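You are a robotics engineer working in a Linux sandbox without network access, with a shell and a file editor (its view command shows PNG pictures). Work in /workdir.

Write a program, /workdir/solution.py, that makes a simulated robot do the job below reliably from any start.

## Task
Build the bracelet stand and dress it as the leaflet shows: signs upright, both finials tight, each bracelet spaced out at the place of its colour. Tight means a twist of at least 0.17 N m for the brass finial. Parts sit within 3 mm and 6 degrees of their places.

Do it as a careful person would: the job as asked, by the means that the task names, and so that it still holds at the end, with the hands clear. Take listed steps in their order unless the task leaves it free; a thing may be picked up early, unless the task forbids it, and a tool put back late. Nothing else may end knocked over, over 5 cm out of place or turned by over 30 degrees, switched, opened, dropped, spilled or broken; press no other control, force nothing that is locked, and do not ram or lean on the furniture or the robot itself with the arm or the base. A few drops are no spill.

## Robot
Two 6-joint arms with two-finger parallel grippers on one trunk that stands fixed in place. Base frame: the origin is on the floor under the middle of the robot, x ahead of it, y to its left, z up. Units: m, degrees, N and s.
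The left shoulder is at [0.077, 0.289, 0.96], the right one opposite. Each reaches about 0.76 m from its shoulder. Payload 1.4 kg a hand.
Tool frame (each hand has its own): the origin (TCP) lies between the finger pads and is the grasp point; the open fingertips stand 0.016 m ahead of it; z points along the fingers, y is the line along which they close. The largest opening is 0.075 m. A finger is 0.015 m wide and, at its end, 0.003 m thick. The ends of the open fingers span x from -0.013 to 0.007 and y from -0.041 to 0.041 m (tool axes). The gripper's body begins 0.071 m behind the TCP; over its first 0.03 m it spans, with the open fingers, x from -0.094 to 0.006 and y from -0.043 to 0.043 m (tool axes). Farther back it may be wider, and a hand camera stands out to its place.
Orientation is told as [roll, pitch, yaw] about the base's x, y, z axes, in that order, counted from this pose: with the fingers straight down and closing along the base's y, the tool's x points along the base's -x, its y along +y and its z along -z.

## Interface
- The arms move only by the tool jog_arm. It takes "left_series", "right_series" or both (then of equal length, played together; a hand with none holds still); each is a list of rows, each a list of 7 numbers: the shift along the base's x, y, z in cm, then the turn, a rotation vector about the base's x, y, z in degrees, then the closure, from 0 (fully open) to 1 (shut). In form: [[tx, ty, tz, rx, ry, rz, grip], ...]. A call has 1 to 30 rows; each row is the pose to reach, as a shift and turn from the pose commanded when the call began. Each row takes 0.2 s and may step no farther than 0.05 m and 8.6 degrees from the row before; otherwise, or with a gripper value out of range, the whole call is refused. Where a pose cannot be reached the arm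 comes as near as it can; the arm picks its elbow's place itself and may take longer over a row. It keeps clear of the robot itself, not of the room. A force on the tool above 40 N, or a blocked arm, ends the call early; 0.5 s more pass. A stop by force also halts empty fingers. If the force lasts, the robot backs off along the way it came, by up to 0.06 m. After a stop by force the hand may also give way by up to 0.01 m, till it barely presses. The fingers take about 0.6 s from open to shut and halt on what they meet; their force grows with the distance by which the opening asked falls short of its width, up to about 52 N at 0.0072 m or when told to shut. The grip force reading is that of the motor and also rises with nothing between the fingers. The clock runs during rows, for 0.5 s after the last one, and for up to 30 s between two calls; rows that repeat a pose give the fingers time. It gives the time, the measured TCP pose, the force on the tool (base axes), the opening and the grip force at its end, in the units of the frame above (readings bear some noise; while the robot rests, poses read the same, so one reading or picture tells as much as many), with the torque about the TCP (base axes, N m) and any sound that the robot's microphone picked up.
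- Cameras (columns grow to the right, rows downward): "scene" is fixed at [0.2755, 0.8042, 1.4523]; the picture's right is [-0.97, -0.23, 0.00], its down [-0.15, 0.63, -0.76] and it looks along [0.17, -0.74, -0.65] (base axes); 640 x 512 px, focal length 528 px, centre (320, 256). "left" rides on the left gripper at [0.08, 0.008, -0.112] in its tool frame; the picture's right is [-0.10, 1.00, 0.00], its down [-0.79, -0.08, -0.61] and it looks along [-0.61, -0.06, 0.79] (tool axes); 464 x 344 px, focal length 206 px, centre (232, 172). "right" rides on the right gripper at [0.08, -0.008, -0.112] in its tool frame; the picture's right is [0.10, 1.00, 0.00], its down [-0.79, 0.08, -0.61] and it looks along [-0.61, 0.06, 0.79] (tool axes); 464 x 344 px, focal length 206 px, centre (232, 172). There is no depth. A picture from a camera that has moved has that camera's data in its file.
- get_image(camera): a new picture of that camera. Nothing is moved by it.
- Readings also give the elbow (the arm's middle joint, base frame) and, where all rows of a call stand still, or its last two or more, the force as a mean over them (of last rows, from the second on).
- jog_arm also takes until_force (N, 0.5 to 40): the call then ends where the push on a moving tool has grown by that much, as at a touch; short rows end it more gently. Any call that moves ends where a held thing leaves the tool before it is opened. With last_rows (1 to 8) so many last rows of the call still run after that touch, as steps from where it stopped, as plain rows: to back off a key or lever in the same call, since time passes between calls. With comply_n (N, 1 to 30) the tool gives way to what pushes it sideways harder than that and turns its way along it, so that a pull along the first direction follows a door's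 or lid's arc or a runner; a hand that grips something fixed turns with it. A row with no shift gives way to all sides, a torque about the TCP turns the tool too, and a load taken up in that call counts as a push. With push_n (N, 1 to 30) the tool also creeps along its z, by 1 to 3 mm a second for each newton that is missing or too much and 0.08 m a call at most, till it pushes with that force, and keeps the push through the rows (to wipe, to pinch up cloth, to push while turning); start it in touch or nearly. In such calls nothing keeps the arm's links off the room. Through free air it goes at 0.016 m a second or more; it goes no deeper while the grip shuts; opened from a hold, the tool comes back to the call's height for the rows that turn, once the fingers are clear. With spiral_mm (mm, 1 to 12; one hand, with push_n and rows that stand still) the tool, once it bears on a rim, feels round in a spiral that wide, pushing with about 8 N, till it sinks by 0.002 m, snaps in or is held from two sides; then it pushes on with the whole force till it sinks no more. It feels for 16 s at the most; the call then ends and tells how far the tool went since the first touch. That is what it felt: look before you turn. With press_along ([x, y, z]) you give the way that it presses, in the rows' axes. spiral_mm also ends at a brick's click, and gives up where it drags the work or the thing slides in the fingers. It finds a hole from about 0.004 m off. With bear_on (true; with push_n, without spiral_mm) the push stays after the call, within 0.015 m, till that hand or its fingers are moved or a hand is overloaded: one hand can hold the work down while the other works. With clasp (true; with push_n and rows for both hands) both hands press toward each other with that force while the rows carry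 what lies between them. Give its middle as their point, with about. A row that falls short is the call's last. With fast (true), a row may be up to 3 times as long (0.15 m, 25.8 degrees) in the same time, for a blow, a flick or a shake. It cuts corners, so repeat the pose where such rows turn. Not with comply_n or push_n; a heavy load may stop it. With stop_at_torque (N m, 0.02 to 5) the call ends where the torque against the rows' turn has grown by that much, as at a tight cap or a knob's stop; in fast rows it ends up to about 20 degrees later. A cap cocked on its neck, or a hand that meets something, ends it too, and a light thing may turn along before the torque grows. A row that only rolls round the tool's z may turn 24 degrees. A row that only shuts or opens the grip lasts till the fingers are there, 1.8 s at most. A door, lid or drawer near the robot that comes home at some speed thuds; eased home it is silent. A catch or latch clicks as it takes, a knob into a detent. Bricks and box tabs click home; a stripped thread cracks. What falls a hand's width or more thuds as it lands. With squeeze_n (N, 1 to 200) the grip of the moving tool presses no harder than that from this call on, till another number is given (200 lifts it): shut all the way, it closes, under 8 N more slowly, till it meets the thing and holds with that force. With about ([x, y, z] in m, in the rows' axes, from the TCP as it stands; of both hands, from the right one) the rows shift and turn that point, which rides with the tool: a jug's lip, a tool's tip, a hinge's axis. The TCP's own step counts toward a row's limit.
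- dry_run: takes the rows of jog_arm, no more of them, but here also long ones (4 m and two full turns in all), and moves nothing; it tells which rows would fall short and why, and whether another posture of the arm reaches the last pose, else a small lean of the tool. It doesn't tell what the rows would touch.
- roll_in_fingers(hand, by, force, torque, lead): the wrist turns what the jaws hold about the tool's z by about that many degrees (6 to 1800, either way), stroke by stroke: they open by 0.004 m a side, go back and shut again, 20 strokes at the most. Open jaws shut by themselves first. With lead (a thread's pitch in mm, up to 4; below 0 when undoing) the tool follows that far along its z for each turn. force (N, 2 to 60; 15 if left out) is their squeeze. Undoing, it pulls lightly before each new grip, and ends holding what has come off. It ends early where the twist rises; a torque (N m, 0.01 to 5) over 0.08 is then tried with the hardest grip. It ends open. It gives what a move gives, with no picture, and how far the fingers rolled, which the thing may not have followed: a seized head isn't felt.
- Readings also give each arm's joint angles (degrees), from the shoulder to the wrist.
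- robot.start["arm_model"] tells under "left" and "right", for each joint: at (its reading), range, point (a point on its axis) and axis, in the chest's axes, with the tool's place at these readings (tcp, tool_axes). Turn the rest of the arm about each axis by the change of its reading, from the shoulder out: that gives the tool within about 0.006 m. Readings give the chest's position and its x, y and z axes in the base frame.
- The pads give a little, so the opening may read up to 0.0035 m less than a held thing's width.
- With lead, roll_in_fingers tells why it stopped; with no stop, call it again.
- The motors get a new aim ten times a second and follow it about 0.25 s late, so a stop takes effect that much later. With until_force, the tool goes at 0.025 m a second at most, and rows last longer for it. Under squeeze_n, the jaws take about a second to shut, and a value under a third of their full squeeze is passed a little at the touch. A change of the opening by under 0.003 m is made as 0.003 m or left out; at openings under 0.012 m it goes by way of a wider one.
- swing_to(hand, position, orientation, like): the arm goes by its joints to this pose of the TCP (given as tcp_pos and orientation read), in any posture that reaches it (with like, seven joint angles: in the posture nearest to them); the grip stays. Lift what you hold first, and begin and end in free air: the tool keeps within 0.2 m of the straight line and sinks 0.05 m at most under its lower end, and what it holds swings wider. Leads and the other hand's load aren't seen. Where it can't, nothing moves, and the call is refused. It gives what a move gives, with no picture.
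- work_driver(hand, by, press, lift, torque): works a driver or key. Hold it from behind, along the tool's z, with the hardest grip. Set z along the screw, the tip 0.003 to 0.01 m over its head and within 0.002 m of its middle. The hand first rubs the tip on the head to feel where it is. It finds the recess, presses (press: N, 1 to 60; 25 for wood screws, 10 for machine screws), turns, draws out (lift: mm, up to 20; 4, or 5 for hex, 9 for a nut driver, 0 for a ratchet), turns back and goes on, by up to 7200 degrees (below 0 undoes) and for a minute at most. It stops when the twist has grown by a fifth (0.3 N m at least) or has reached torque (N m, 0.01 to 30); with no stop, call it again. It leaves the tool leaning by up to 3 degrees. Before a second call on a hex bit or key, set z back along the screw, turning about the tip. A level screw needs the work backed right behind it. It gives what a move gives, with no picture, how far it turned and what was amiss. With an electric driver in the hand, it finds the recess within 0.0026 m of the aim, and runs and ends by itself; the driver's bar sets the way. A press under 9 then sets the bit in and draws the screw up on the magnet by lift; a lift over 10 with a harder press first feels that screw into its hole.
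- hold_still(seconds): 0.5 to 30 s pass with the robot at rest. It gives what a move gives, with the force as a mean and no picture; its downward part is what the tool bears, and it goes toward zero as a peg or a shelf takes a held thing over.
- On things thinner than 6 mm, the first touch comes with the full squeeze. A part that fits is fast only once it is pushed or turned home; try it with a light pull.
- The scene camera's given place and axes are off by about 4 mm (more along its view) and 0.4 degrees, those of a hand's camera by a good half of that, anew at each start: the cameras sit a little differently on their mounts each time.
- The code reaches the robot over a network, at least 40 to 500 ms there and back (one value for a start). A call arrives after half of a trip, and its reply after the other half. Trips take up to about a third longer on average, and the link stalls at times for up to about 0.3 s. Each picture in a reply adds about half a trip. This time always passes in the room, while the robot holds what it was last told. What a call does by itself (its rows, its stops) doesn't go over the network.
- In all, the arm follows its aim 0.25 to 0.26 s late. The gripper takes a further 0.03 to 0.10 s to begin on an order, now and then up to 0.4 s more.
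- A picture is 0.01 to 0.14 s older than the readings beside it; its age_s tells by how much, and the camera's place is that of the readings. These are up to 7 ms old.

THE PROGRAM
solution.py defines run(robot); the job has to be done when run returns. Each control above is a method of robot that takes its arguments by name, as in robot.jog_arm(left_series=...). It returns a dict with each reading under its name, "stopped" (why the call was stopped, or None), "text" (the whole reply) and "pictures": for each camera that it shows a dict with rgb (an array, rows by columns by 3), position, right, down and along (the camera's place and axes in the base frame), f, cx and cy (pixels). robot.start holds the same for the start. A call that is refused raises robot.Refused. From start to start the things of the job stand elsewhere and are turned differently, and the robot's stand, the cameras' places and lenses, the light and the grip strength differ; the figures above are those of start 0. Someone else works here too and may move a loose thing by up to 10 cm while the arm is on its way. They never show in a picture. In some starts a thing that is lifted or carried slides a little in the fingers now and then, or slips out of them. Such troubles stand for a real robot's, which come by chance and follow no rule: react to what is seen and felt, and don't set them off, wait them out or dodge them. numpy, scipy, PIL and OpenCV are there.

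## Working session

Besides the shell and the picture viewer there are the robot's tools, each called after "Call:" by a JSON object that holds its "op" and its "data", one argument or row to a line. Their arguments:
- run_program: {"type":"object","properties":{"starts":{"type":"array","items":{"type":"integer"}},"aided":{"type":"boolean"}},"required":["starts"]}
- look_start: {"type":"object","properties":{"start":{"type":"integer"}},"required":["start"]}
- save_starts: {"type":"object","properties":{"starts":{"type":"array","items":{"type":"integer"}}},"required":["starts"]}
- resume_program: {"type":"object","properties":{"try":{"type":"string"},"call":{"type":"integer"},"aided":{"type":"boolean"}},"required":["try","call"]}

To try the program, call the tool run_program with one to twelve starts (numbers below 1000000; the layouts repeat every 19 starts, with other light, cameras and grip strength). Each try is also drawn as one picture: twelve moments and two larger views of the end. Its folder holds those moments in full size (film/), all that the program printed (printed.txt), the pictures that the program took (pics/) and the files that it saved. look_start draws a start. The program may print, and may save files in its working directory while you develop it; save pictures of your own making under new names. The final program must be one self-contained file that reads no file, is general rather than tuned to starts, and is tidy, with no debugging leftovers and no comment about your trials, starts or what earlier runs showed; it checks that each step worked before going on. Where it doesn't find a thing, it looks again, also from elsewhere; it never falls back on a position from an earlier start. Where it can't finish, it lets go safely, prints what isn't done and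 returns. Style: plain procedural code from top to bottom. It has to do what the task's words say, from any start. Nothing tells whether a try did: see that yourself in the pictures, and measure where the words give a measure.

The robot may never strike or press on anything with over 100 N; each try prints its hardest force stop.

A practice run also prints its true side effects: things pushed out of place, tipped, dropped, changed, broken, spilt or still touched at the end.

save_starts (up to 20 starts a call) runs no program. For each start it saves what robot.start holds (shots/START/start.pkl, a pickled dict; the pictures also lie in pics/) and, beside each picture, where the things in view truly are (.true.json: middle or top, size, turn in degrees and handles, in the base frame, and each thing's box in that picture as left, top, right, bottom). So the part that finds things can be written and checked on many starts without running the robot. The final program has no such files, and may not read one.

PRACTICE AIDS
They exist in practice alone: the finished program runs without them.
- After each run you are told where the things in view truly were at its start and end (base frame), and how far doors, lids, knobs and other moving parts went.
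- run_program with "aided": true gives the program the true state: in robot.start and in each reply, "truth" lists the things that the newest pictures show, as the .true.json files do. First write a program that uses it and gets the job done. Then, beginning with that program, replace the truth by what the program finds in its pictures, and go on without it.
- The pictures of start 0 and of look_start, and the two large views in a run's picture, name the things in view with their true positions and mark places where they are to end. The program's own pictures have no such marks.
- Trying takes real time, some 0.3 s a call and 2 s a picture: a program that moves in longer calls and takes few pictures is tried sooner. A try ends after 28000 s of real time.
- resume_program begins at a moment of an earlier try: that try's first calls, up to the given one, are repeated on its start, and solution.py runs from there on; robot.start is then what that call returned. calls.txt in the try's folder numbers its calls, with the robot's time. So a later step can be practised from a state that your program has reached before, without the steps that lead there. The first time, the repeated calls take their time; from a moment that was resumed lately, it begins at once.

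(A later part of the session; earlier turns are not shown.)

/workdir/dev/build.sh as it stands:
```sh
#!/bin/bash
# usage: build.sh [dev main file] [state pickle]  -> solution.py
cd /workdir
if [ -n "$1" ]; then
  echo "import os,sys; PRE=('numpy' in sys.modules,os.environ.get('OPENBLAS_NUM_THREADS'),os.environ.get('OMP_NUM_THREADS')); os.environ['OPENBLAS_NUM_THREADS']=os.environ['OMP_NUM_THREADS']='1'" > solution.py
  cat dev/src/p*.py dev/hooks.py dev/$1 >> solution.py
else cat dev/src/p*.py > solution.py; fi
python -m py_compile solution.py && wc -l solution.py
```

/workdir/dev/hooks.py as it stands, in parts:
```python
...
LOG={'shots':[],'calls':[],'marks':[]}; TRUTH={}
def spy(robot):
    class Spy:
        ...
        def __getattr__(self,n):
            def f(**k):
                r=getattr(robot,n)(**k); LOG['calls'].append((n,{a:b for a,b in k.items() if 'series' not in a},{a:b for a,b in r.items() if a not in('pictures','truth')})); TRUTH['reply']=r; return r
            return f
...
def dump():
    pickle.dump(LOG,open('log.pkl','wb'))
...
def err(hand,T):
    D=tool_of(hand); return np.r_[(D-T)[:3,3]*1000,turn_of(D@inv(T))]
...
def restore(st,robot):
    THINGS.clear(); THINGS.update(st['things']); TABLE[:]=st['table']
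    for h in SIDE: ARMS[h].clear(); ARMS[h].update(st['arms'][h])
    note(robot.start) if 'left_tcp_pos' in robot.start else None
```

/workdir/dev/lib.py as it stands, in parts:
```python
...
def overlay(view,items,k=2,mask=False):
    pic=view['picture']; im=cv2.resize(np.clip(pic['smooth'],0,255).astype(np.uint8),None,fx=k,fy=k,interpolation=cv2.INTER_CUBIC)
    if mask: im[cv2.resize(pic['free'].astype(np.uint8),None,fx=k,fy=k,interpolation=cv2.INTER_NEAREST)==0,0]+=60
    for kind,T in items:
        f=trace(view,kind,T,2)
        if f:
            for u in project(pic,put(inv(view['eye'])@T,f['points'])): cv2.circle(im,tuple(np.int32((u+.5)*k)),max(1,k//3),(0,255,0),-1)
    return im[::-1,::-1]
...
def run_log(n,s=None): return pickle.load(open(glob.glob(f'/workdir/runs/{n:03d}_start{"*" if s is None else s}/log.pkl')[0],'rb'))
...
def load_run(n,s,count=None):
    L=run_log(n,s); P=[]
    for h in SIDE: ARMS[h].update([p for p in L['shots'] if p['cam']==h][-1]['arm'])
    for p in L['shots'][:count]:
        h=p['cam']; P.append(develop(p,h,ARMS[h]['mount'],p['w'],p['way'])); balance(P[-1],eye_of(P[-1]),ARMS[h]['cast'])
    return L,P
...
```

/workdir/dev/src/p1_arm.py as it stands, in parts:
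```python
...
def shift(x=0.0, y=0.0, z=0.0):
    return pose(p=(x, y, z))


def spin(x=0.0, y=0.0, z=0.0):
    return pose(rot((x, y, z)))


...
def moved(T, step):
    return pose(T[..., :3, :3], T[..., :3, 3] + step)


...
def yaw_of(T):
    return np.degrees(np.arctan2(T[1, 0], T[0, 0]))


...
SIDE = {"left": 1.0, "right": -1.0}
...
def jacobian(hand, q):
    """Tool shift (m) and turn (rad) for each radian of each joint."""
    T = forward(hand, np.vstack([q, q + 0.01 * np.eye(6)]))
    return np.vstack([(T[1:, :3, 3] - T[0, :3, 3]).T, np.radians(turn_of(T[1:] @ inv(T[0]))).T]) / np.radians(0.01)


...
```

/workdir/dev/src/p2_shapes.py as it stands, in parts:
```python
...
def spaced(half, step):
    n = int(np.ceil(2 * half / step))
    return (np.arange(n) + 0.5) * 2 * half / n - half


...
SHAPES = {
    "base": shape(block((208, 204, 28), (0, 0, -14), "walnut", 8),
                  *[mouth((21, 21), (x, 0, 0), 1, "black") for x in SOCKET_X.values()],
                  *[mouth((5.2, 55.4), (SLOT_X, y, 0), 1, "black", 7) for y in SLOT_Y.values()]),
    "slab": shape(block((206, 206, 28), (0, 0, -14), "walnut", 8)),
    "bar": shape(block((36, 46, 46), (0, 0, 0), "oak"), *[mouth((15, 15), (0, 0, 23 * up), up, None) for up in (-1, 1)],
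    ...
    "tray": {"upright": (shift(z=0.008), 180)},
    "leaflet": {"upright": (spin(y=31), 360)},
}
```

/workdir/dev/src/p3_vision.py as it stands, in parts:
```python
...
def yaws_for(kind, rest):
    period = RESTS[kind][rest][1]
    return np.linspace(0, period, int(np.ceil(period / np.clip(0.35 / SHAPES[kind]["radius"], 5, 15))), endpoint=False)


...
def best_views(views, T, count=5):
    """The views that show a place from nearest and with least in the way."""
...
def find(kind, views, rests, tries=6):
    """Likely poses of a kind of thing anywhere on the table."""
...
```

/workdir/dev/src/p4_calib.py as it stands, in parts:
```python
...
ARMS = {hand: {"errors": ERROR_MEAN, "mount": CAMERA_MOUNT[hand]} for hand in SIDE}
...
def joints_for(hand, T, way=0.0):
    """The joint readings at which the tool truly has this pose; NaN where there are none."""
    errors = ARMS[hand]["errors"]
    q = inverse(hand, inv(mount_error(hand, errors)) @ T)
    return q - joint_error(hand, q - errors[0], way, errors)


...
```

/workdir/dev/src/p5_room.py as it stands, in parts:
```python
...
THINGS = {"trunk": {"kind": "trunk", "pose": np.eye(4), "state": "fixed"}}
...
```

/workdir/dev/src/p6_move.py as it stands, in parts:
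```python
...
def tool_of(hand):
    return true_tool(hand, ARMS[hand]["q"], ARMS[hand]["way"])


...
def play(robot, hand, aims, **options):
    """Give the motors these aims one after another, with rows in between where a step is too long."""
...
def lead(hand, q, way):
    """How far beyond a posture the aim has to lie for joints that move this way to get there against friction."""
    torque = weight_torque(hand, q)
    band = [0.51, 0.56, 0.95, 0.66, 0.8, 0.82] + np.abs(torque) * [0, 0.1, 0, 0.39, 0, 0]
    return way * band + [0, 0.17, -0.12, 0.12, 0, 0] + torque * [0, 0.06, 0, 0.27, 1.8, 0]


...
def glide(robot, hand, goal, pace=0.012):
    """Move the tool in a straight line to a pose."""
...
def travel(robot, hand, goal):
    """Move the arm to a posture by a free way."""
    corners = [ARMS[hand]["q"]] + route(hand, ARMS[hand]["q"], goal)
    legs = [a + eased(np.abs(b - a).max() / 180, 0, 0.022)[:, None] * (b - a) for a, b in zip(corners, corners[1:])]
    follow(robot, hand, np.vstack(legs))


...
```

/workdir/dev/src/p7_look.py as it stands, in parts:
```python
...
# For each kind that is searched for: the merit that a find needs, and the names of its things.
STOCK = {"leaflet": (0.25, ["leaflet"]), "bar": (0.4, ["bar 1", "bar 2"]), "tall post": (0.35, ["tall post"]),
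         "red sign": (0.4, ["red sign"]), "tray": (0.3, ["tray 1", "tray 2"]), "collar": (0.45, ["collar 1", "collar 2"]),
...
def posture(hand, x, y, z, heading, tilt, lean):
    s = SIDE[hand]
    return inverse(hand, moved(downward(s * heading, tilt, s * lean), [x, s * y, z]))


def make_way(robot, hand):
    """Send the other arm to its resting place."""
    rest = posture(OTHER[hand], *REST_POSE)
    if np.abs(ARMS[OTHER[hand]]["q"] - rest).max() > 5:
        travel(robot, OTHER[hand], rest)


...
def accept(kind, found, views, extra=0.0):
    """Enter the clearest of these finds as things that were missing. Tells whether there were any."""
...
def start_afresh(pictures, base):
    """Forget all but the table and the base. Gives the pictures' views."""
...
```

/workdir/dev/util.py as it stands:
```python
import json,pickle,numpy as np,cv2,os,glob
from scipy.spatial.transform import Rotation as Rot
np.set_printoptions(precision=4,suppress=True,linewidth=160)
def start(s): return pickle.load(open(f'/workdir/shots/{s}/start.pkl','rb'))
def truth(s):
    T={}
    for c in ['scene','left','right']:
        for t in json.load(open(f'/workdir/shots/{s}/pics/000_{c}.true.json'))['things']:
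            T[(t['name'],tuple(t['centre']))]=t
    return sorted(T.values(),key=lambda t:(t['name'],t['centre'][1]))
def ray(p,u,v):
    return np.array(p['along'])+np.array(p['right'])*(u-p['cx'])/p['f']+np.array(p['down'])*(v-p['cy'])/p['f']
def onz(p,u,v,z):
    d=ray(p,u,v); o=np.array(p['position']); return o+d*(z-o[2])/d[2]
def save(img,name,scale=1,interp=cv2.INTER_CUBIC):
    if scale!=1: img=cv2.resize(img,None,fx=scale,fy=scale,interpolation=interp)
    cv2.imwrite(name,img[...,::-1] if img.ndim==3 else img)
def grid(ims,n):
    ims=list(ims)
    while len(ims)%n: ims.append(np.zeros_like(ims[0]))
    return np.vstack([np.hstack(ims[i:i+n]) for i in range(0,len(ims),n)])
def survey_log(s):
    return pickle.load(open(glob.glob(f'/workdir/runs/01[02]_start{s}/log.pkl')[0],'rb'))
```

View /tmp/o.png

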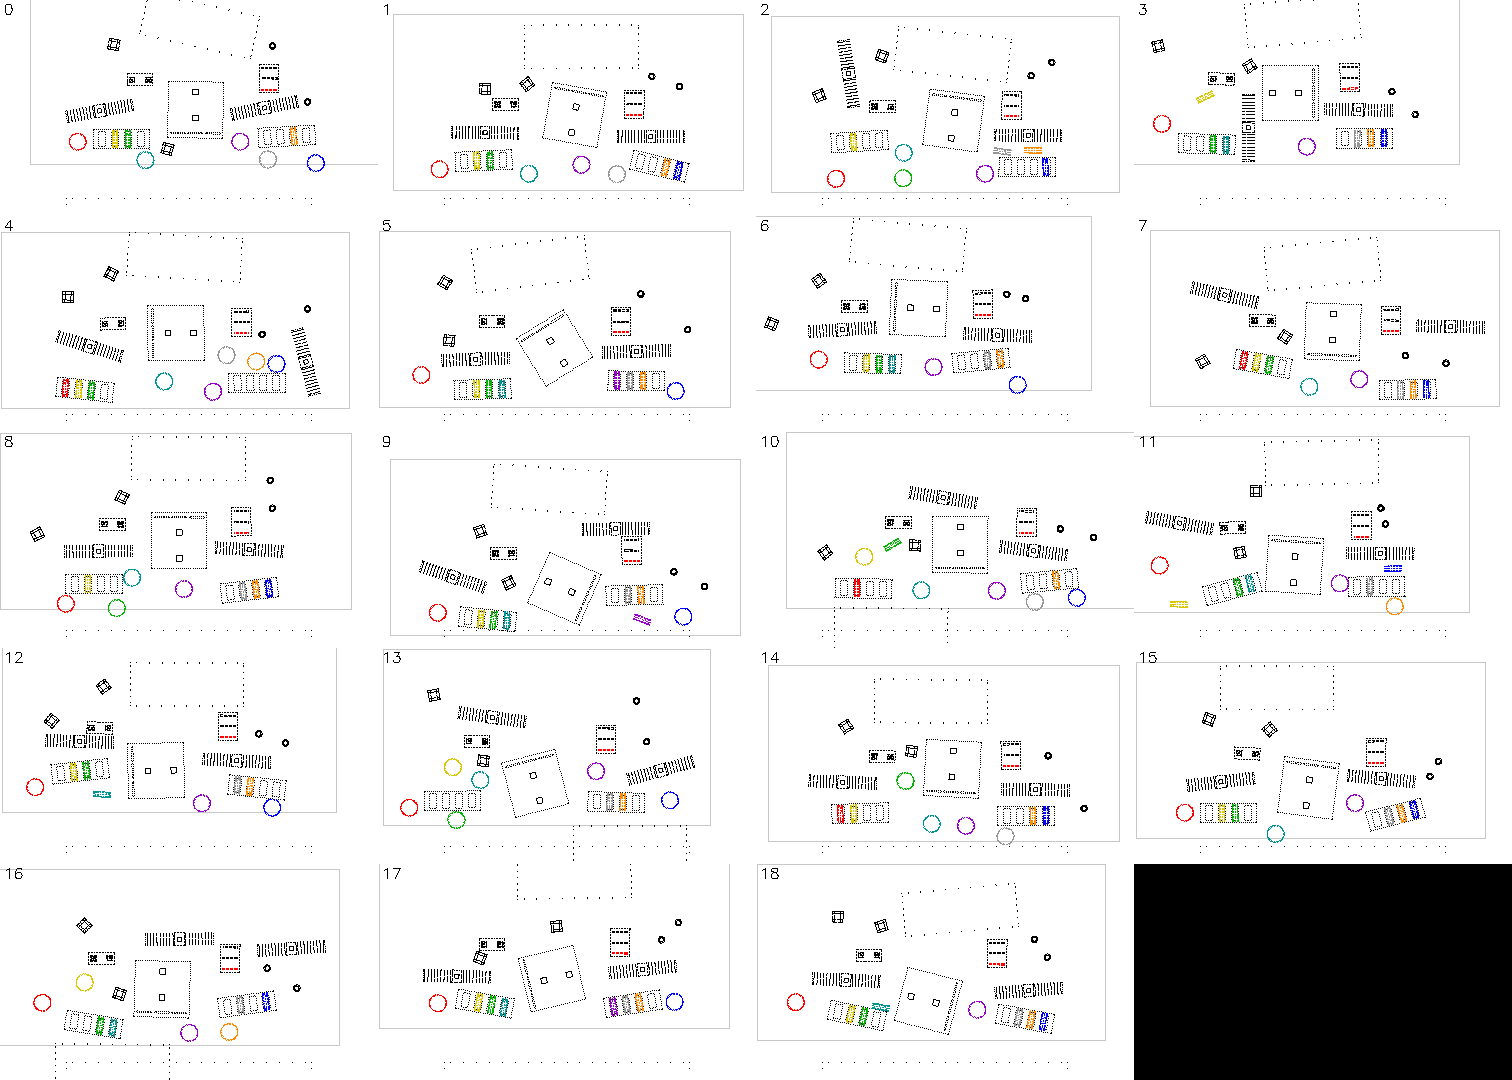

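```bash
cd /workdir/dev; rm /tmp/o.png; python - <<'E'
from util import *
save(grid([cv2.resize(start(s)['pictures']['scene']['rgb'],(500,400)) for s in (10,13,16)],3),'/tmp/o.png')
E
```

```text
(no output)
```

View /tmp/o.png

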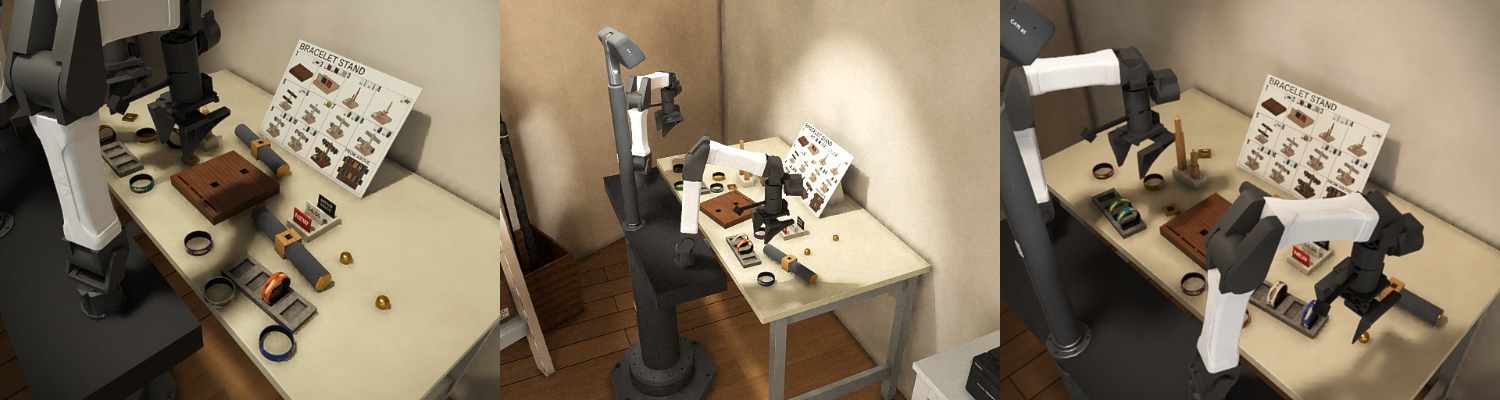

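```bash
cd /workdir/dev; export OMP_NUM_THREADS=1 OPENBLAS_NUM_THREADS=1; python - <<'E'
f='src/p3_vision.py'; s=open(f).read()
s=s.replace('''    return np.linspace(0, period, int(np.ceil(period / np.clip(0.35 / SHAPES[kind]["radius"], 5, 15))), endpoint=False)''','''    return spaced(period / 2, np.clip(0.35 / SHAPES[kind]["radius"], 5, 15))''')
open(f,'w').write(s)
f='src/p2_shapes.py'; s=open(f).read()
s=s.replace('"leaflet": {"upright": (spin(y=31), 360)}','"leaflet": {"upright": (spin(y=31), 90)}')
open(f,'w').write(s)
E
cat > fixw.py <<'E'
from lib import *
W=pickle.load(open('worlds.pkl','rb'))
for s in (10,13,16):
    L,P=load_run(W[s][0],s,62); V=start_afresh(P,W[s][2]['things']['base']['pose']); f=find('leaflet',V,['upright']); print([(round(m,2),T[:3,3]) for m,_,T in f]); accept('leaflet',f,V); W[s][2]['things']['leaflet']=THINGS['leaflet']
pickle.dump(W,open('worlds.pkl','wb'))
E
python fixw.py; cat ex5.py | cut -c1-260 | head -70
```

```text
[(0.43, array([ 0.7457, -0.0902,  0.7421])), (0.35, array([ 0.7408, -0.2175,  0.7401])), (0.24, array([ 0.7345, -0.288 ,  0.7412])), (0.27, array([ 0.7372, -0.014 ,  0.7427])), (0.13, array([ 0.7124, -0.3933,  0.7401])), (0.0, array([ 0.7406, -0.4975,  0.738 ]))]
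[(0.23, array([0.7374, 0.1251, 0.7415])), (0.23, array([0.7399, 0.0341, 0.7379])), (0.21, array([ 0.7303, -0.0708,  0.7406])), (0.22, array([0.7586, 0.1865, 0.7358])), (0.12, array([0.8039, 0.1968, 0.7378])), (0.2, array([0.7898, 0.1468, 0.738 ]))]
import pickle
LOG=[]; MOV=[]
ARM={}
BAND=np.array([0.5,0.75,0.75,0.9,0.7,0.95]); BAND_LOAD=np.array([0,0.09,0.07,0.15,0.15,0])
def tcp(r,h): return pose(Rotation.from_euler('xyz',r[h+'_orientation'],degrees=True).as_matrix()@np.diag([-1.,1,-1]),r[h+'_tcp_pos'])
def run(robot):
    def note(r):
        for h in SIDE:
            q=inverse(h,tcp(r,h)); a=ARM.setdefault(h,dict(q=q,way=np.zeros(6),cmd=q))
            a['way']=np.where(np.abs(q-a['q'])>0.15,np.sign(q-a['q']),a['way']); a['q']=q; a['w']=r[h+'_width']
    note(robot.start)
    def swing(h,T):
        r=robot.swing_to(hand=h,position=T[:3,3].tolist(),orientation=Rotation.from_matrix(T[:3,:3]@np.diag([-1.,1,-1])).as_euler('xyz',degrees=True).tolist())
        note(r); ARM[h]['cmd']=inverse(h,T)
    def play(h,Q,grip):
        a=ARM[h]; rows=[]; prev=a['cmd']
        for q in Q:
            d,ang=gap(forward(h,prev),forward(h,q)); n=int(max(d/0.045,ang/7.8))+1
            rows+=[prev+(q-prev)*k/n for k in range(1,n+1)]; prev=q
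        for i in range(0,len(rows),30):
            T0=forward(h,a['cmd']); T=forward(h,np.array(rows[i:i+30]))
            r=robot.jog_arm(**{h+'_series':np.c_[100*(T[:,:3,3]-T0[:3,3]),turn_of(T@inv(T0)),np.full(len(T),grip)].tolist()})
            a['cmd']=rows[i:i+30][-1]; note(r)
            if r['stopped'] or 'short' in r['text']: print(r['text'][-300:])
    def goq(h,q,grip,relax=True,tag=''):
        a=ARM[h]; q0=a['q'].copy(); d,ang=gap(forward(h,q0),forward(h,q)); n=int(max(d/0.04,ang/7))+1
        band=BAND+BAND_LOAD*np.abs(weight_torque(h,q))
        lead=band*np.where(np.abs(q-q0)>0.06,np.sign(q-q0),0)
        Q=[q0+(q-q0)*k/n+lead for k in list(range(1,n+1))+[n,n,n]]+([q] if relax else [])
        play(h,Q,grip); MOV.append(dict(h=h,q0=q0,goal=q,q=a['q'].copy(),lead=lead,tag=tag,tau=weight_torque(h,q)))
    def snap(c):
        r=robot.get_image(camera=c); p=r['pictures'][c]; p['cam']=c
        if c in ARM: p.update({k:np.copy(v) for k,v in ARM[c].items()})
        LOG.append(p)
    h='left'; R=[]
    swing('right',moved(downward(0,5),[0.24,-0.5,1.01]))
    T=moved(downward(0,15),[0.42,0.3,0.97]); swing(h,T); q0=inverse(h,T)
    seq=[0]+list(np.arange(0.5,3.01,.1))+list(np.arange(2,-1.5,-.1))+list(np.arange(0,5,.3))+list(np.arange(3,-3,-.6))
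    for d in seq:
        play(h,[q0+d*np.array([.5,1,1,1,.7,1])]*2,0); R.append((ARM[h]['cmd']-q0,ARM[h]['q']-q0))
    pickle.dump(R,open('log.pkl','wb'))
    for p in ([.35,-.024,.9],[.35,-.024,.775],[.40,-.024,.775],[.44,-.024,.775],[.48,-.024,.775],[.46,-.024,.775],[.44,-.024,.9]):
        goq(h,inverse(h,moved(downward(-30,10),p)),1)Traceback (most recent call last):
  File "/workdir/dev/fixw.py", line 4, in <module>
    L,P=load_run(W[s][0],s,62); V=start_afresh(P,W[s][2]['things']['base']['pose']); f=find('leaflet',V,['upright']); print([(round(m,2),T[:3,3]) for m,_,T in f]); accept('leaflet',f,V); W[s][2]['things']['leaflet']=THINGS['leaflet']
                                                                                                                                                                                                                        ~~~~~~^^^^^^^^^^^
KeyError: 'leaflet'
```

```bash
cd /workdir/dev; export OMP_NUM_THREADS=1 OPENBLAS_NUM_THREADS=1; rm /tmp/o.png; cat > dbg7.py <<'E'
from lib import *
W=pickle.load(open('worlds.pkl','rb')); ims=[]
for s in (13,16,14):
    L,P=load_run(W[s][0],s,62); V=start_afresh(P,W[s][2]['things']['base']['pose']); f=find('leaflet',V,['upright']); m,_,T=max(f,key=lambda e:e[0]); print(m,T[:3,3],yaw_of(T))
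    for v in best_views(V,T@shift(z=.15),4): ims.append(overlay(v,[('leaflet',T)],2)[::2,::2])
save(grid(ims,4),'/tmp/o.png',.8)
E
python dbg7.py
```

```text
0.23215784613688048 [0.7374 0.1251 0.7415] -6.19220120250685
0.5718989562232406 [0.7119 0.0597 0.7429] 2.516037361531625
0.6021593299187946 [0.6226 0.0539 0.741 ] -0.5704193312935668
```

View /tmp/o.png

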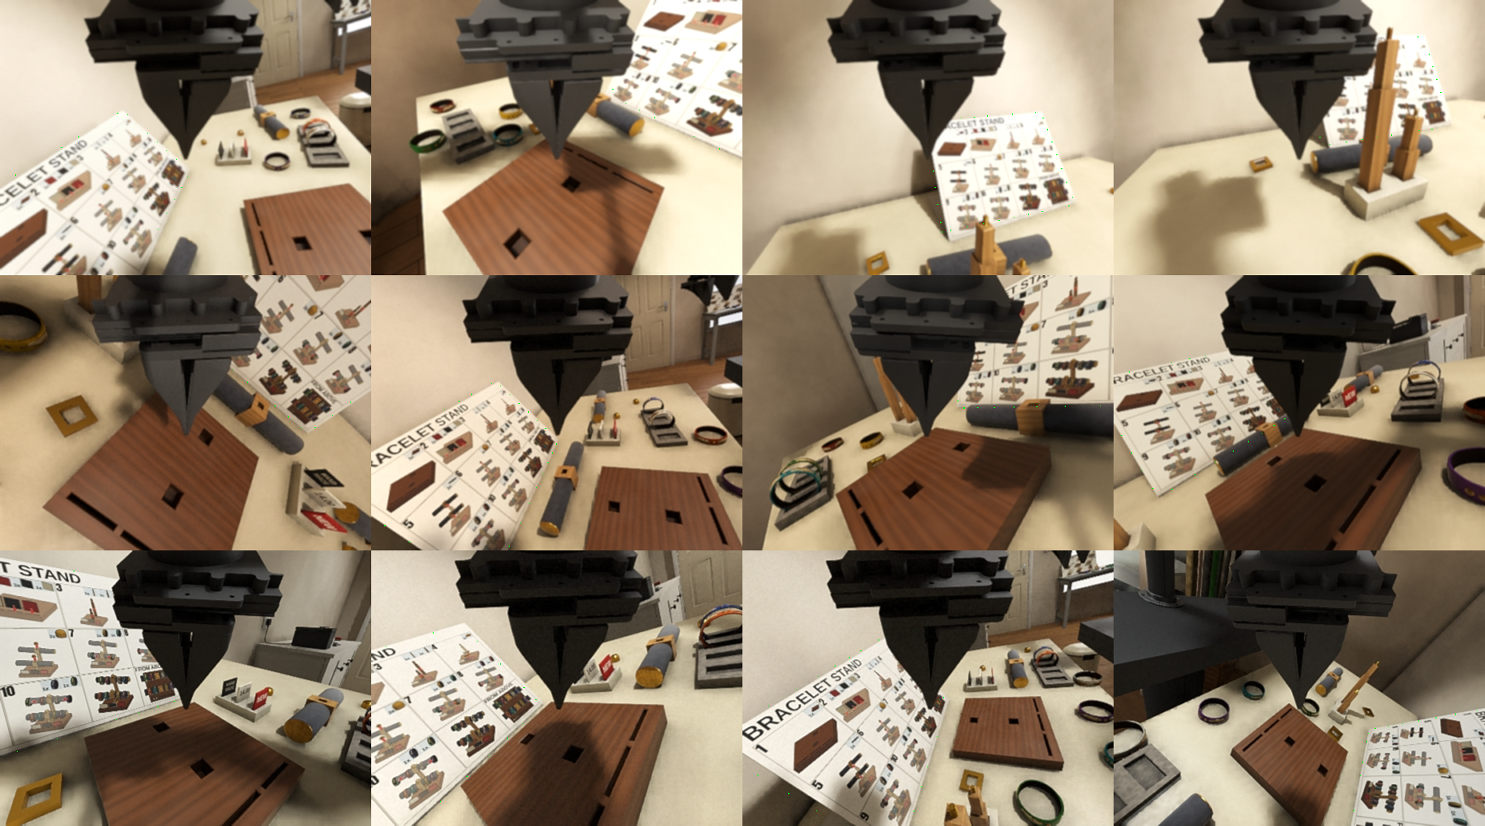

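```bash
cd /workdir/dev; export OMP_NUM_THREADS=1 OPENBLAS_NUM_THREADS=1; sed -i 's/"leaflet": (0.25, \["leaflet"\])/"leaflet": (0.1, ["leaflet"])/' src/p7_look.py; python fixw.py >/dev/null
python - <<'E'
f='hooks.py'; s=open(f).read()
s=s.replace("""{a:b for a,b in r.items() if a not in('pictures','truth')}))""","""{a:b for a,b in r.items() if a not in('pictures','truth')},k.get('left_series',k.get('right_series')),{h:np.copy(ARMS[h].get('aim')) for h in SIDE}))""")
s+='''
def resume(robot,s=None,file=None):
    st=pickle.load(open(file,'rb')) if file else pickle.load(open('/workdir/dev/worlds.pkl','rb'))[s][2]
    restore(st,robot)
def wrench(hand):
    r=TRUTH['reply']; return np.r_[r[hand+'_wrist_force'],r[hand+'_torque']]
'''
open(f,'w').write(s)
E
cat > ex9.py <<'E'
def run(robot):
    robot=spy(robot); resume(robot,14); R=[]; S=[]
    rng=np.random.default_rng(0)
    def rec(h): S.append((h,ARMS[h]['aim'].copy(),ARMS[h]['q'].copy(),wrench(h)))
    def dither(h,q,amp,n,hold=1):
        band=lead(h,q,1)-lead(h,q,0); k=np.arange(n)
        play(robot,h,np.vstack([np.repeat(q+lead(h,q,0)+band*(np.linspace(amp,0.55,n)*(-1.0)**k)[:,None],hold,0),q+lead(h,q,0)]))
    try:
      for h in SIDE:
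        make_way(robot,h)
        for place in ((.42,.03,.88,-30,20,0),(.45,.1,.95,-80,40,0),(.36,.3,.87,0,0,0)):
            travel(robot,h,posture(h,*place)); T0=tool_of(h)
            for m in ('plain','d1','d2','d3'):
                for k in range(4):
                    T=moved(T0,rng.normal(size=3)*.012); glide(robot,h,T); rec(h); q=joints_for(h,T)
                    if m=='d1': dither(h,q,1.8,12)
                    if m=='d2': dither(h,q,1.6,10,2)
                    if m=='d3': dither(h,q,1.4,24)
                    rec(h); R.append((h,place,m,ARMS[h]['q']-q,err(h,T)))
    except Exception: traceback.print_exc(limit=-2)
    LOG['R']=R; LOG['S']=S; dump()
E
./build.sh ex9.py
```

```text
1446 solution.py
```

Call:
{"op": "resume_program", "data": {
  "try": "018_start14",
  "call": 142,
  "aided": true
}}

```text
start 14: the program ran to its end; ended at 1074 s after 201 calls; force stops 0; side effects: none; picture: runs/019_start14/film.png
truly, at the start (base frame, m): weighted stand base middle [0.462, -0.028, 0.754], turned -93.0 degrees; short oak post middle [0.505, 0.2, 0.809], turned -90.0 degrees; square brass collar middle [0.527, 0.123, 0.744], turned 81.0 degrees; velvet bar middle [0.414, 0.377, 0.763], turned -92.0 degrees; tall oak post middle [0.505, 0.26, 0.852], turned -90.0 degrees; square brass collar middle [0.617, 0.362, 0.744], turned 33.0 degrees; velvet bar middle [0.382, -0.334, 0.763], turned -91.0 degrees; sign plate middle [0.51, -0.245, 0.773], turned -90.0 degrees; sign plate middle [0.55, -0.245, 0.773], turned -90.0 degrees; sign plate middle [0.47, -0.245, 0.773], turned -90.0 degrees; wide laced bracelet middle [0.285, -0.324, 0.778], turned -90.0 degrees; wide laced bracelet middle [0.259, 0.051, 0.75], turned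 97.0 degrees; wide laced bracelet middle [0.298, 0.337, 0.778], turned -88.0 degrees; wide laced bracelet middle [0.251, -0.077, 0.75], turned 101.0 degrees; wide laced bracelet middle [0.417, 0.146, 0.75], turned 131.0 degrees; wide laced bracelet middle [0.297, 0.385, 0.778], turned -88.0 degrees
truly, at the end (base frame, m): weighted stand base middle [0.462, -0.028, 0.754], turned -93.0 degrees; short oak post middle [0.505, 0.2, 0.809], turned -90.0 degrees; square brass collar middle [0.527, 0.123, 0.744], turned 81.0 degrees; velvet bar middle [0.414, 0.377, 0.763], turned -92.0 degrees; tall oak post middle [0.505, 0.26, 0.852], turned -90.0 degrees; square brass collar middle [0.617, 0.362, 0.744], turned 33.0 degrees; velvet bar middle [0.382, -0.334, 0.763], turned -91.0 degrees; sign plate middle [0.51, -0.245, 0.773], turned -90.0 degrees; sign plate middle [0.55, -0.245, 0.773], turned -90.0 degrees; sign plate middle [0.47, -0.245, 0.773], turned -90.0 degrees; wide laced bracelet middle [0.285, -0.324, 0.778], turned -90.0 degrees; wide laced bracelet middle [0.259, 0.051, 0.75], turned 97.0 degrees; wide laced bracelet middle [0.298, 0.337, 0.778], turned -88.0 degrees; wide laced bracelet middle [0.251, -0.077, 0.75], turned 101.0 degrees; wide laced bracelet middle [0.417, 0.146, 0.75], turned 131.0 degrees; wide laced bracelet middle [0.297, 0.385, 0.778], turned -88.0 degrees
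```

```bash
cd /workdir/dev; cat > an7.py <<'E'
from lib import *
L=run_log(19); R=L['R']; S=L['S']
for m in ('plain','d1','d2','d3'):
    D=np.array([r[3] for r in R if r[2]==m]).reshape(-1,4,6); E=np.array([r[4] for r in R if r[2]==m]).reshape(-1,4,6)
    print(m,'rms',np.sqrt((D**2).mean((0,1))).round(2),'within',D.std(1,ddof=1).mean(0).round(2),'mm rms',np.sqrt((E**2).mean((0,1)))[:3].round(2),'within',E.std(1,ddof=1).mean(0)[:3].round(2))
X=np.radians([s[1]-s[2] for s in S]); Y=np.array([jacobian(s[0],s[2]).T@s[3] for s in S])
for j in range(6):
    c=np.polyfit(X[:,j],Y[:,j],1); print(j,c,np.std(Y[:,j]-np.polyval(c,X[:,j])),Y[:,j].std())
E
python an7.py
```

```text
plain rms [0.12 0.22 0.25 0.23 0.19 0.16] within [0.07 0.17 0.19 0.21 0.14 0.13] mm rms [1.1  0.88 1.2 ] within [0.65 0.6  1.15]
d1 rms [0.1  0.15 0.16 0.13 0.14 0.11] within [0.05 0.09 0.1  0.08 0.11 0.07] mm rms [0.84 0.77 0.82] within [0.42 0.62 0.59]
d2 rms [0.11 0.22 0.22 0.18 0.13 0.11] within [0.06 0.14 0.15 0.12 0.08 0.07] mm rms [1.05 0.91 0.78] within [0.48 0.43 0.54]
d3 rms [0.11 0.24 0.21 0.19 0.15 0.13] within [0.06 0.13 0.13 0.11 0.1  0.1 ] mm rms [1.09 0.87 1.37] within [0.72 0.68 1.07]
0 [-38.4405  -0.067 ] 0.2618776509598274 0.27037271306092864
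1 [36.1894  0.3029] 0.3580018235021169 0.37435706609832087
2 [-78.5145  -0.2556] 0.6828576626700885 0.7484900741229383
3 [36.0185 -0.0691] 0.47450123955061185 0.488629858244952
4 [-4.1477  0.0115] 0.10065678134698347 0.10155155776116319
5 [-6.8685 -0.0152] 0.057514864843661015 0.05969368783400202
```

```bash
cd /workdir; ls dev dev/src; wc -l dev/src/*; cat dev/build.sh
```

```text
dev:
an2.py
an3.py
an4.py
an5.py
an6.py
an7.py
build.sh
cal1.py
cal2.py
cal3.py
cal4.py
colours.py
dbg1.py
dbg2.py
dbg2b.py
dbg3.py
dbg4.py
dbg5.py
dbg6.py
dbg7.py
det1.py
det2.py
dims.py
ex1.py
ex2.py
ex4.py
ex5.py
ex6.py
ex7.py
ex8.py
ex9.py
exhead.py
exhead2.py
exhead3.py
fingers.py
fixw.py
fr.py
hooks.py
kin.py
lay.py
leaf.py
leaf2.py
leaf3.py
lib.py
look1.py
look2.py
mkworlds.py
pl1.py
pl2.py
rc.py
src
tr.py
util.py
v1.py
worlds.pkl

dev/src:
p0_head.py
p1_arm.py
p2_shapes.py
p3_vision.py
p4_calib.py
p5_room.py
p6_move.py
p7_look.py
p8_plan.py
    5 dev/src/p0_head.py
  149 dev/src/p1_arm.py
  182 dev/src/p2_shapes.py
  379 dev/src/p3_vision.py
  139 dev/src/p4_calib.py
  104 dev/src/p5_room.py
  109 dev/src/p6_move.py
  221 dev/src/p7_look.py
   95 dev/src/p8_plan.py
 1383 total
#!/bin/bash
# usage: build.sh [dev main file] [state pickle]  -> solution.py
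cd /workdir
if [ -n "$1" ]; then
  echo "import os,sys; PRE=('numpy' in sys.modules,os.environ.get('OPENBLAS_NUM_THREADS'),os.environ.get('OMP_NUM_THREADS')); os.environ['OPENBLAS_NUM_THREADS']=os.environ['OMP_NUM_THREADS']='1'" > solution.py
  cat dev/src/p*.py dev/hooks.py dev/$1 >> solution.py
else cat dev/src/p*.py > solution.py; fi
python -m py_compile solution.py && wc -l solution.py
```

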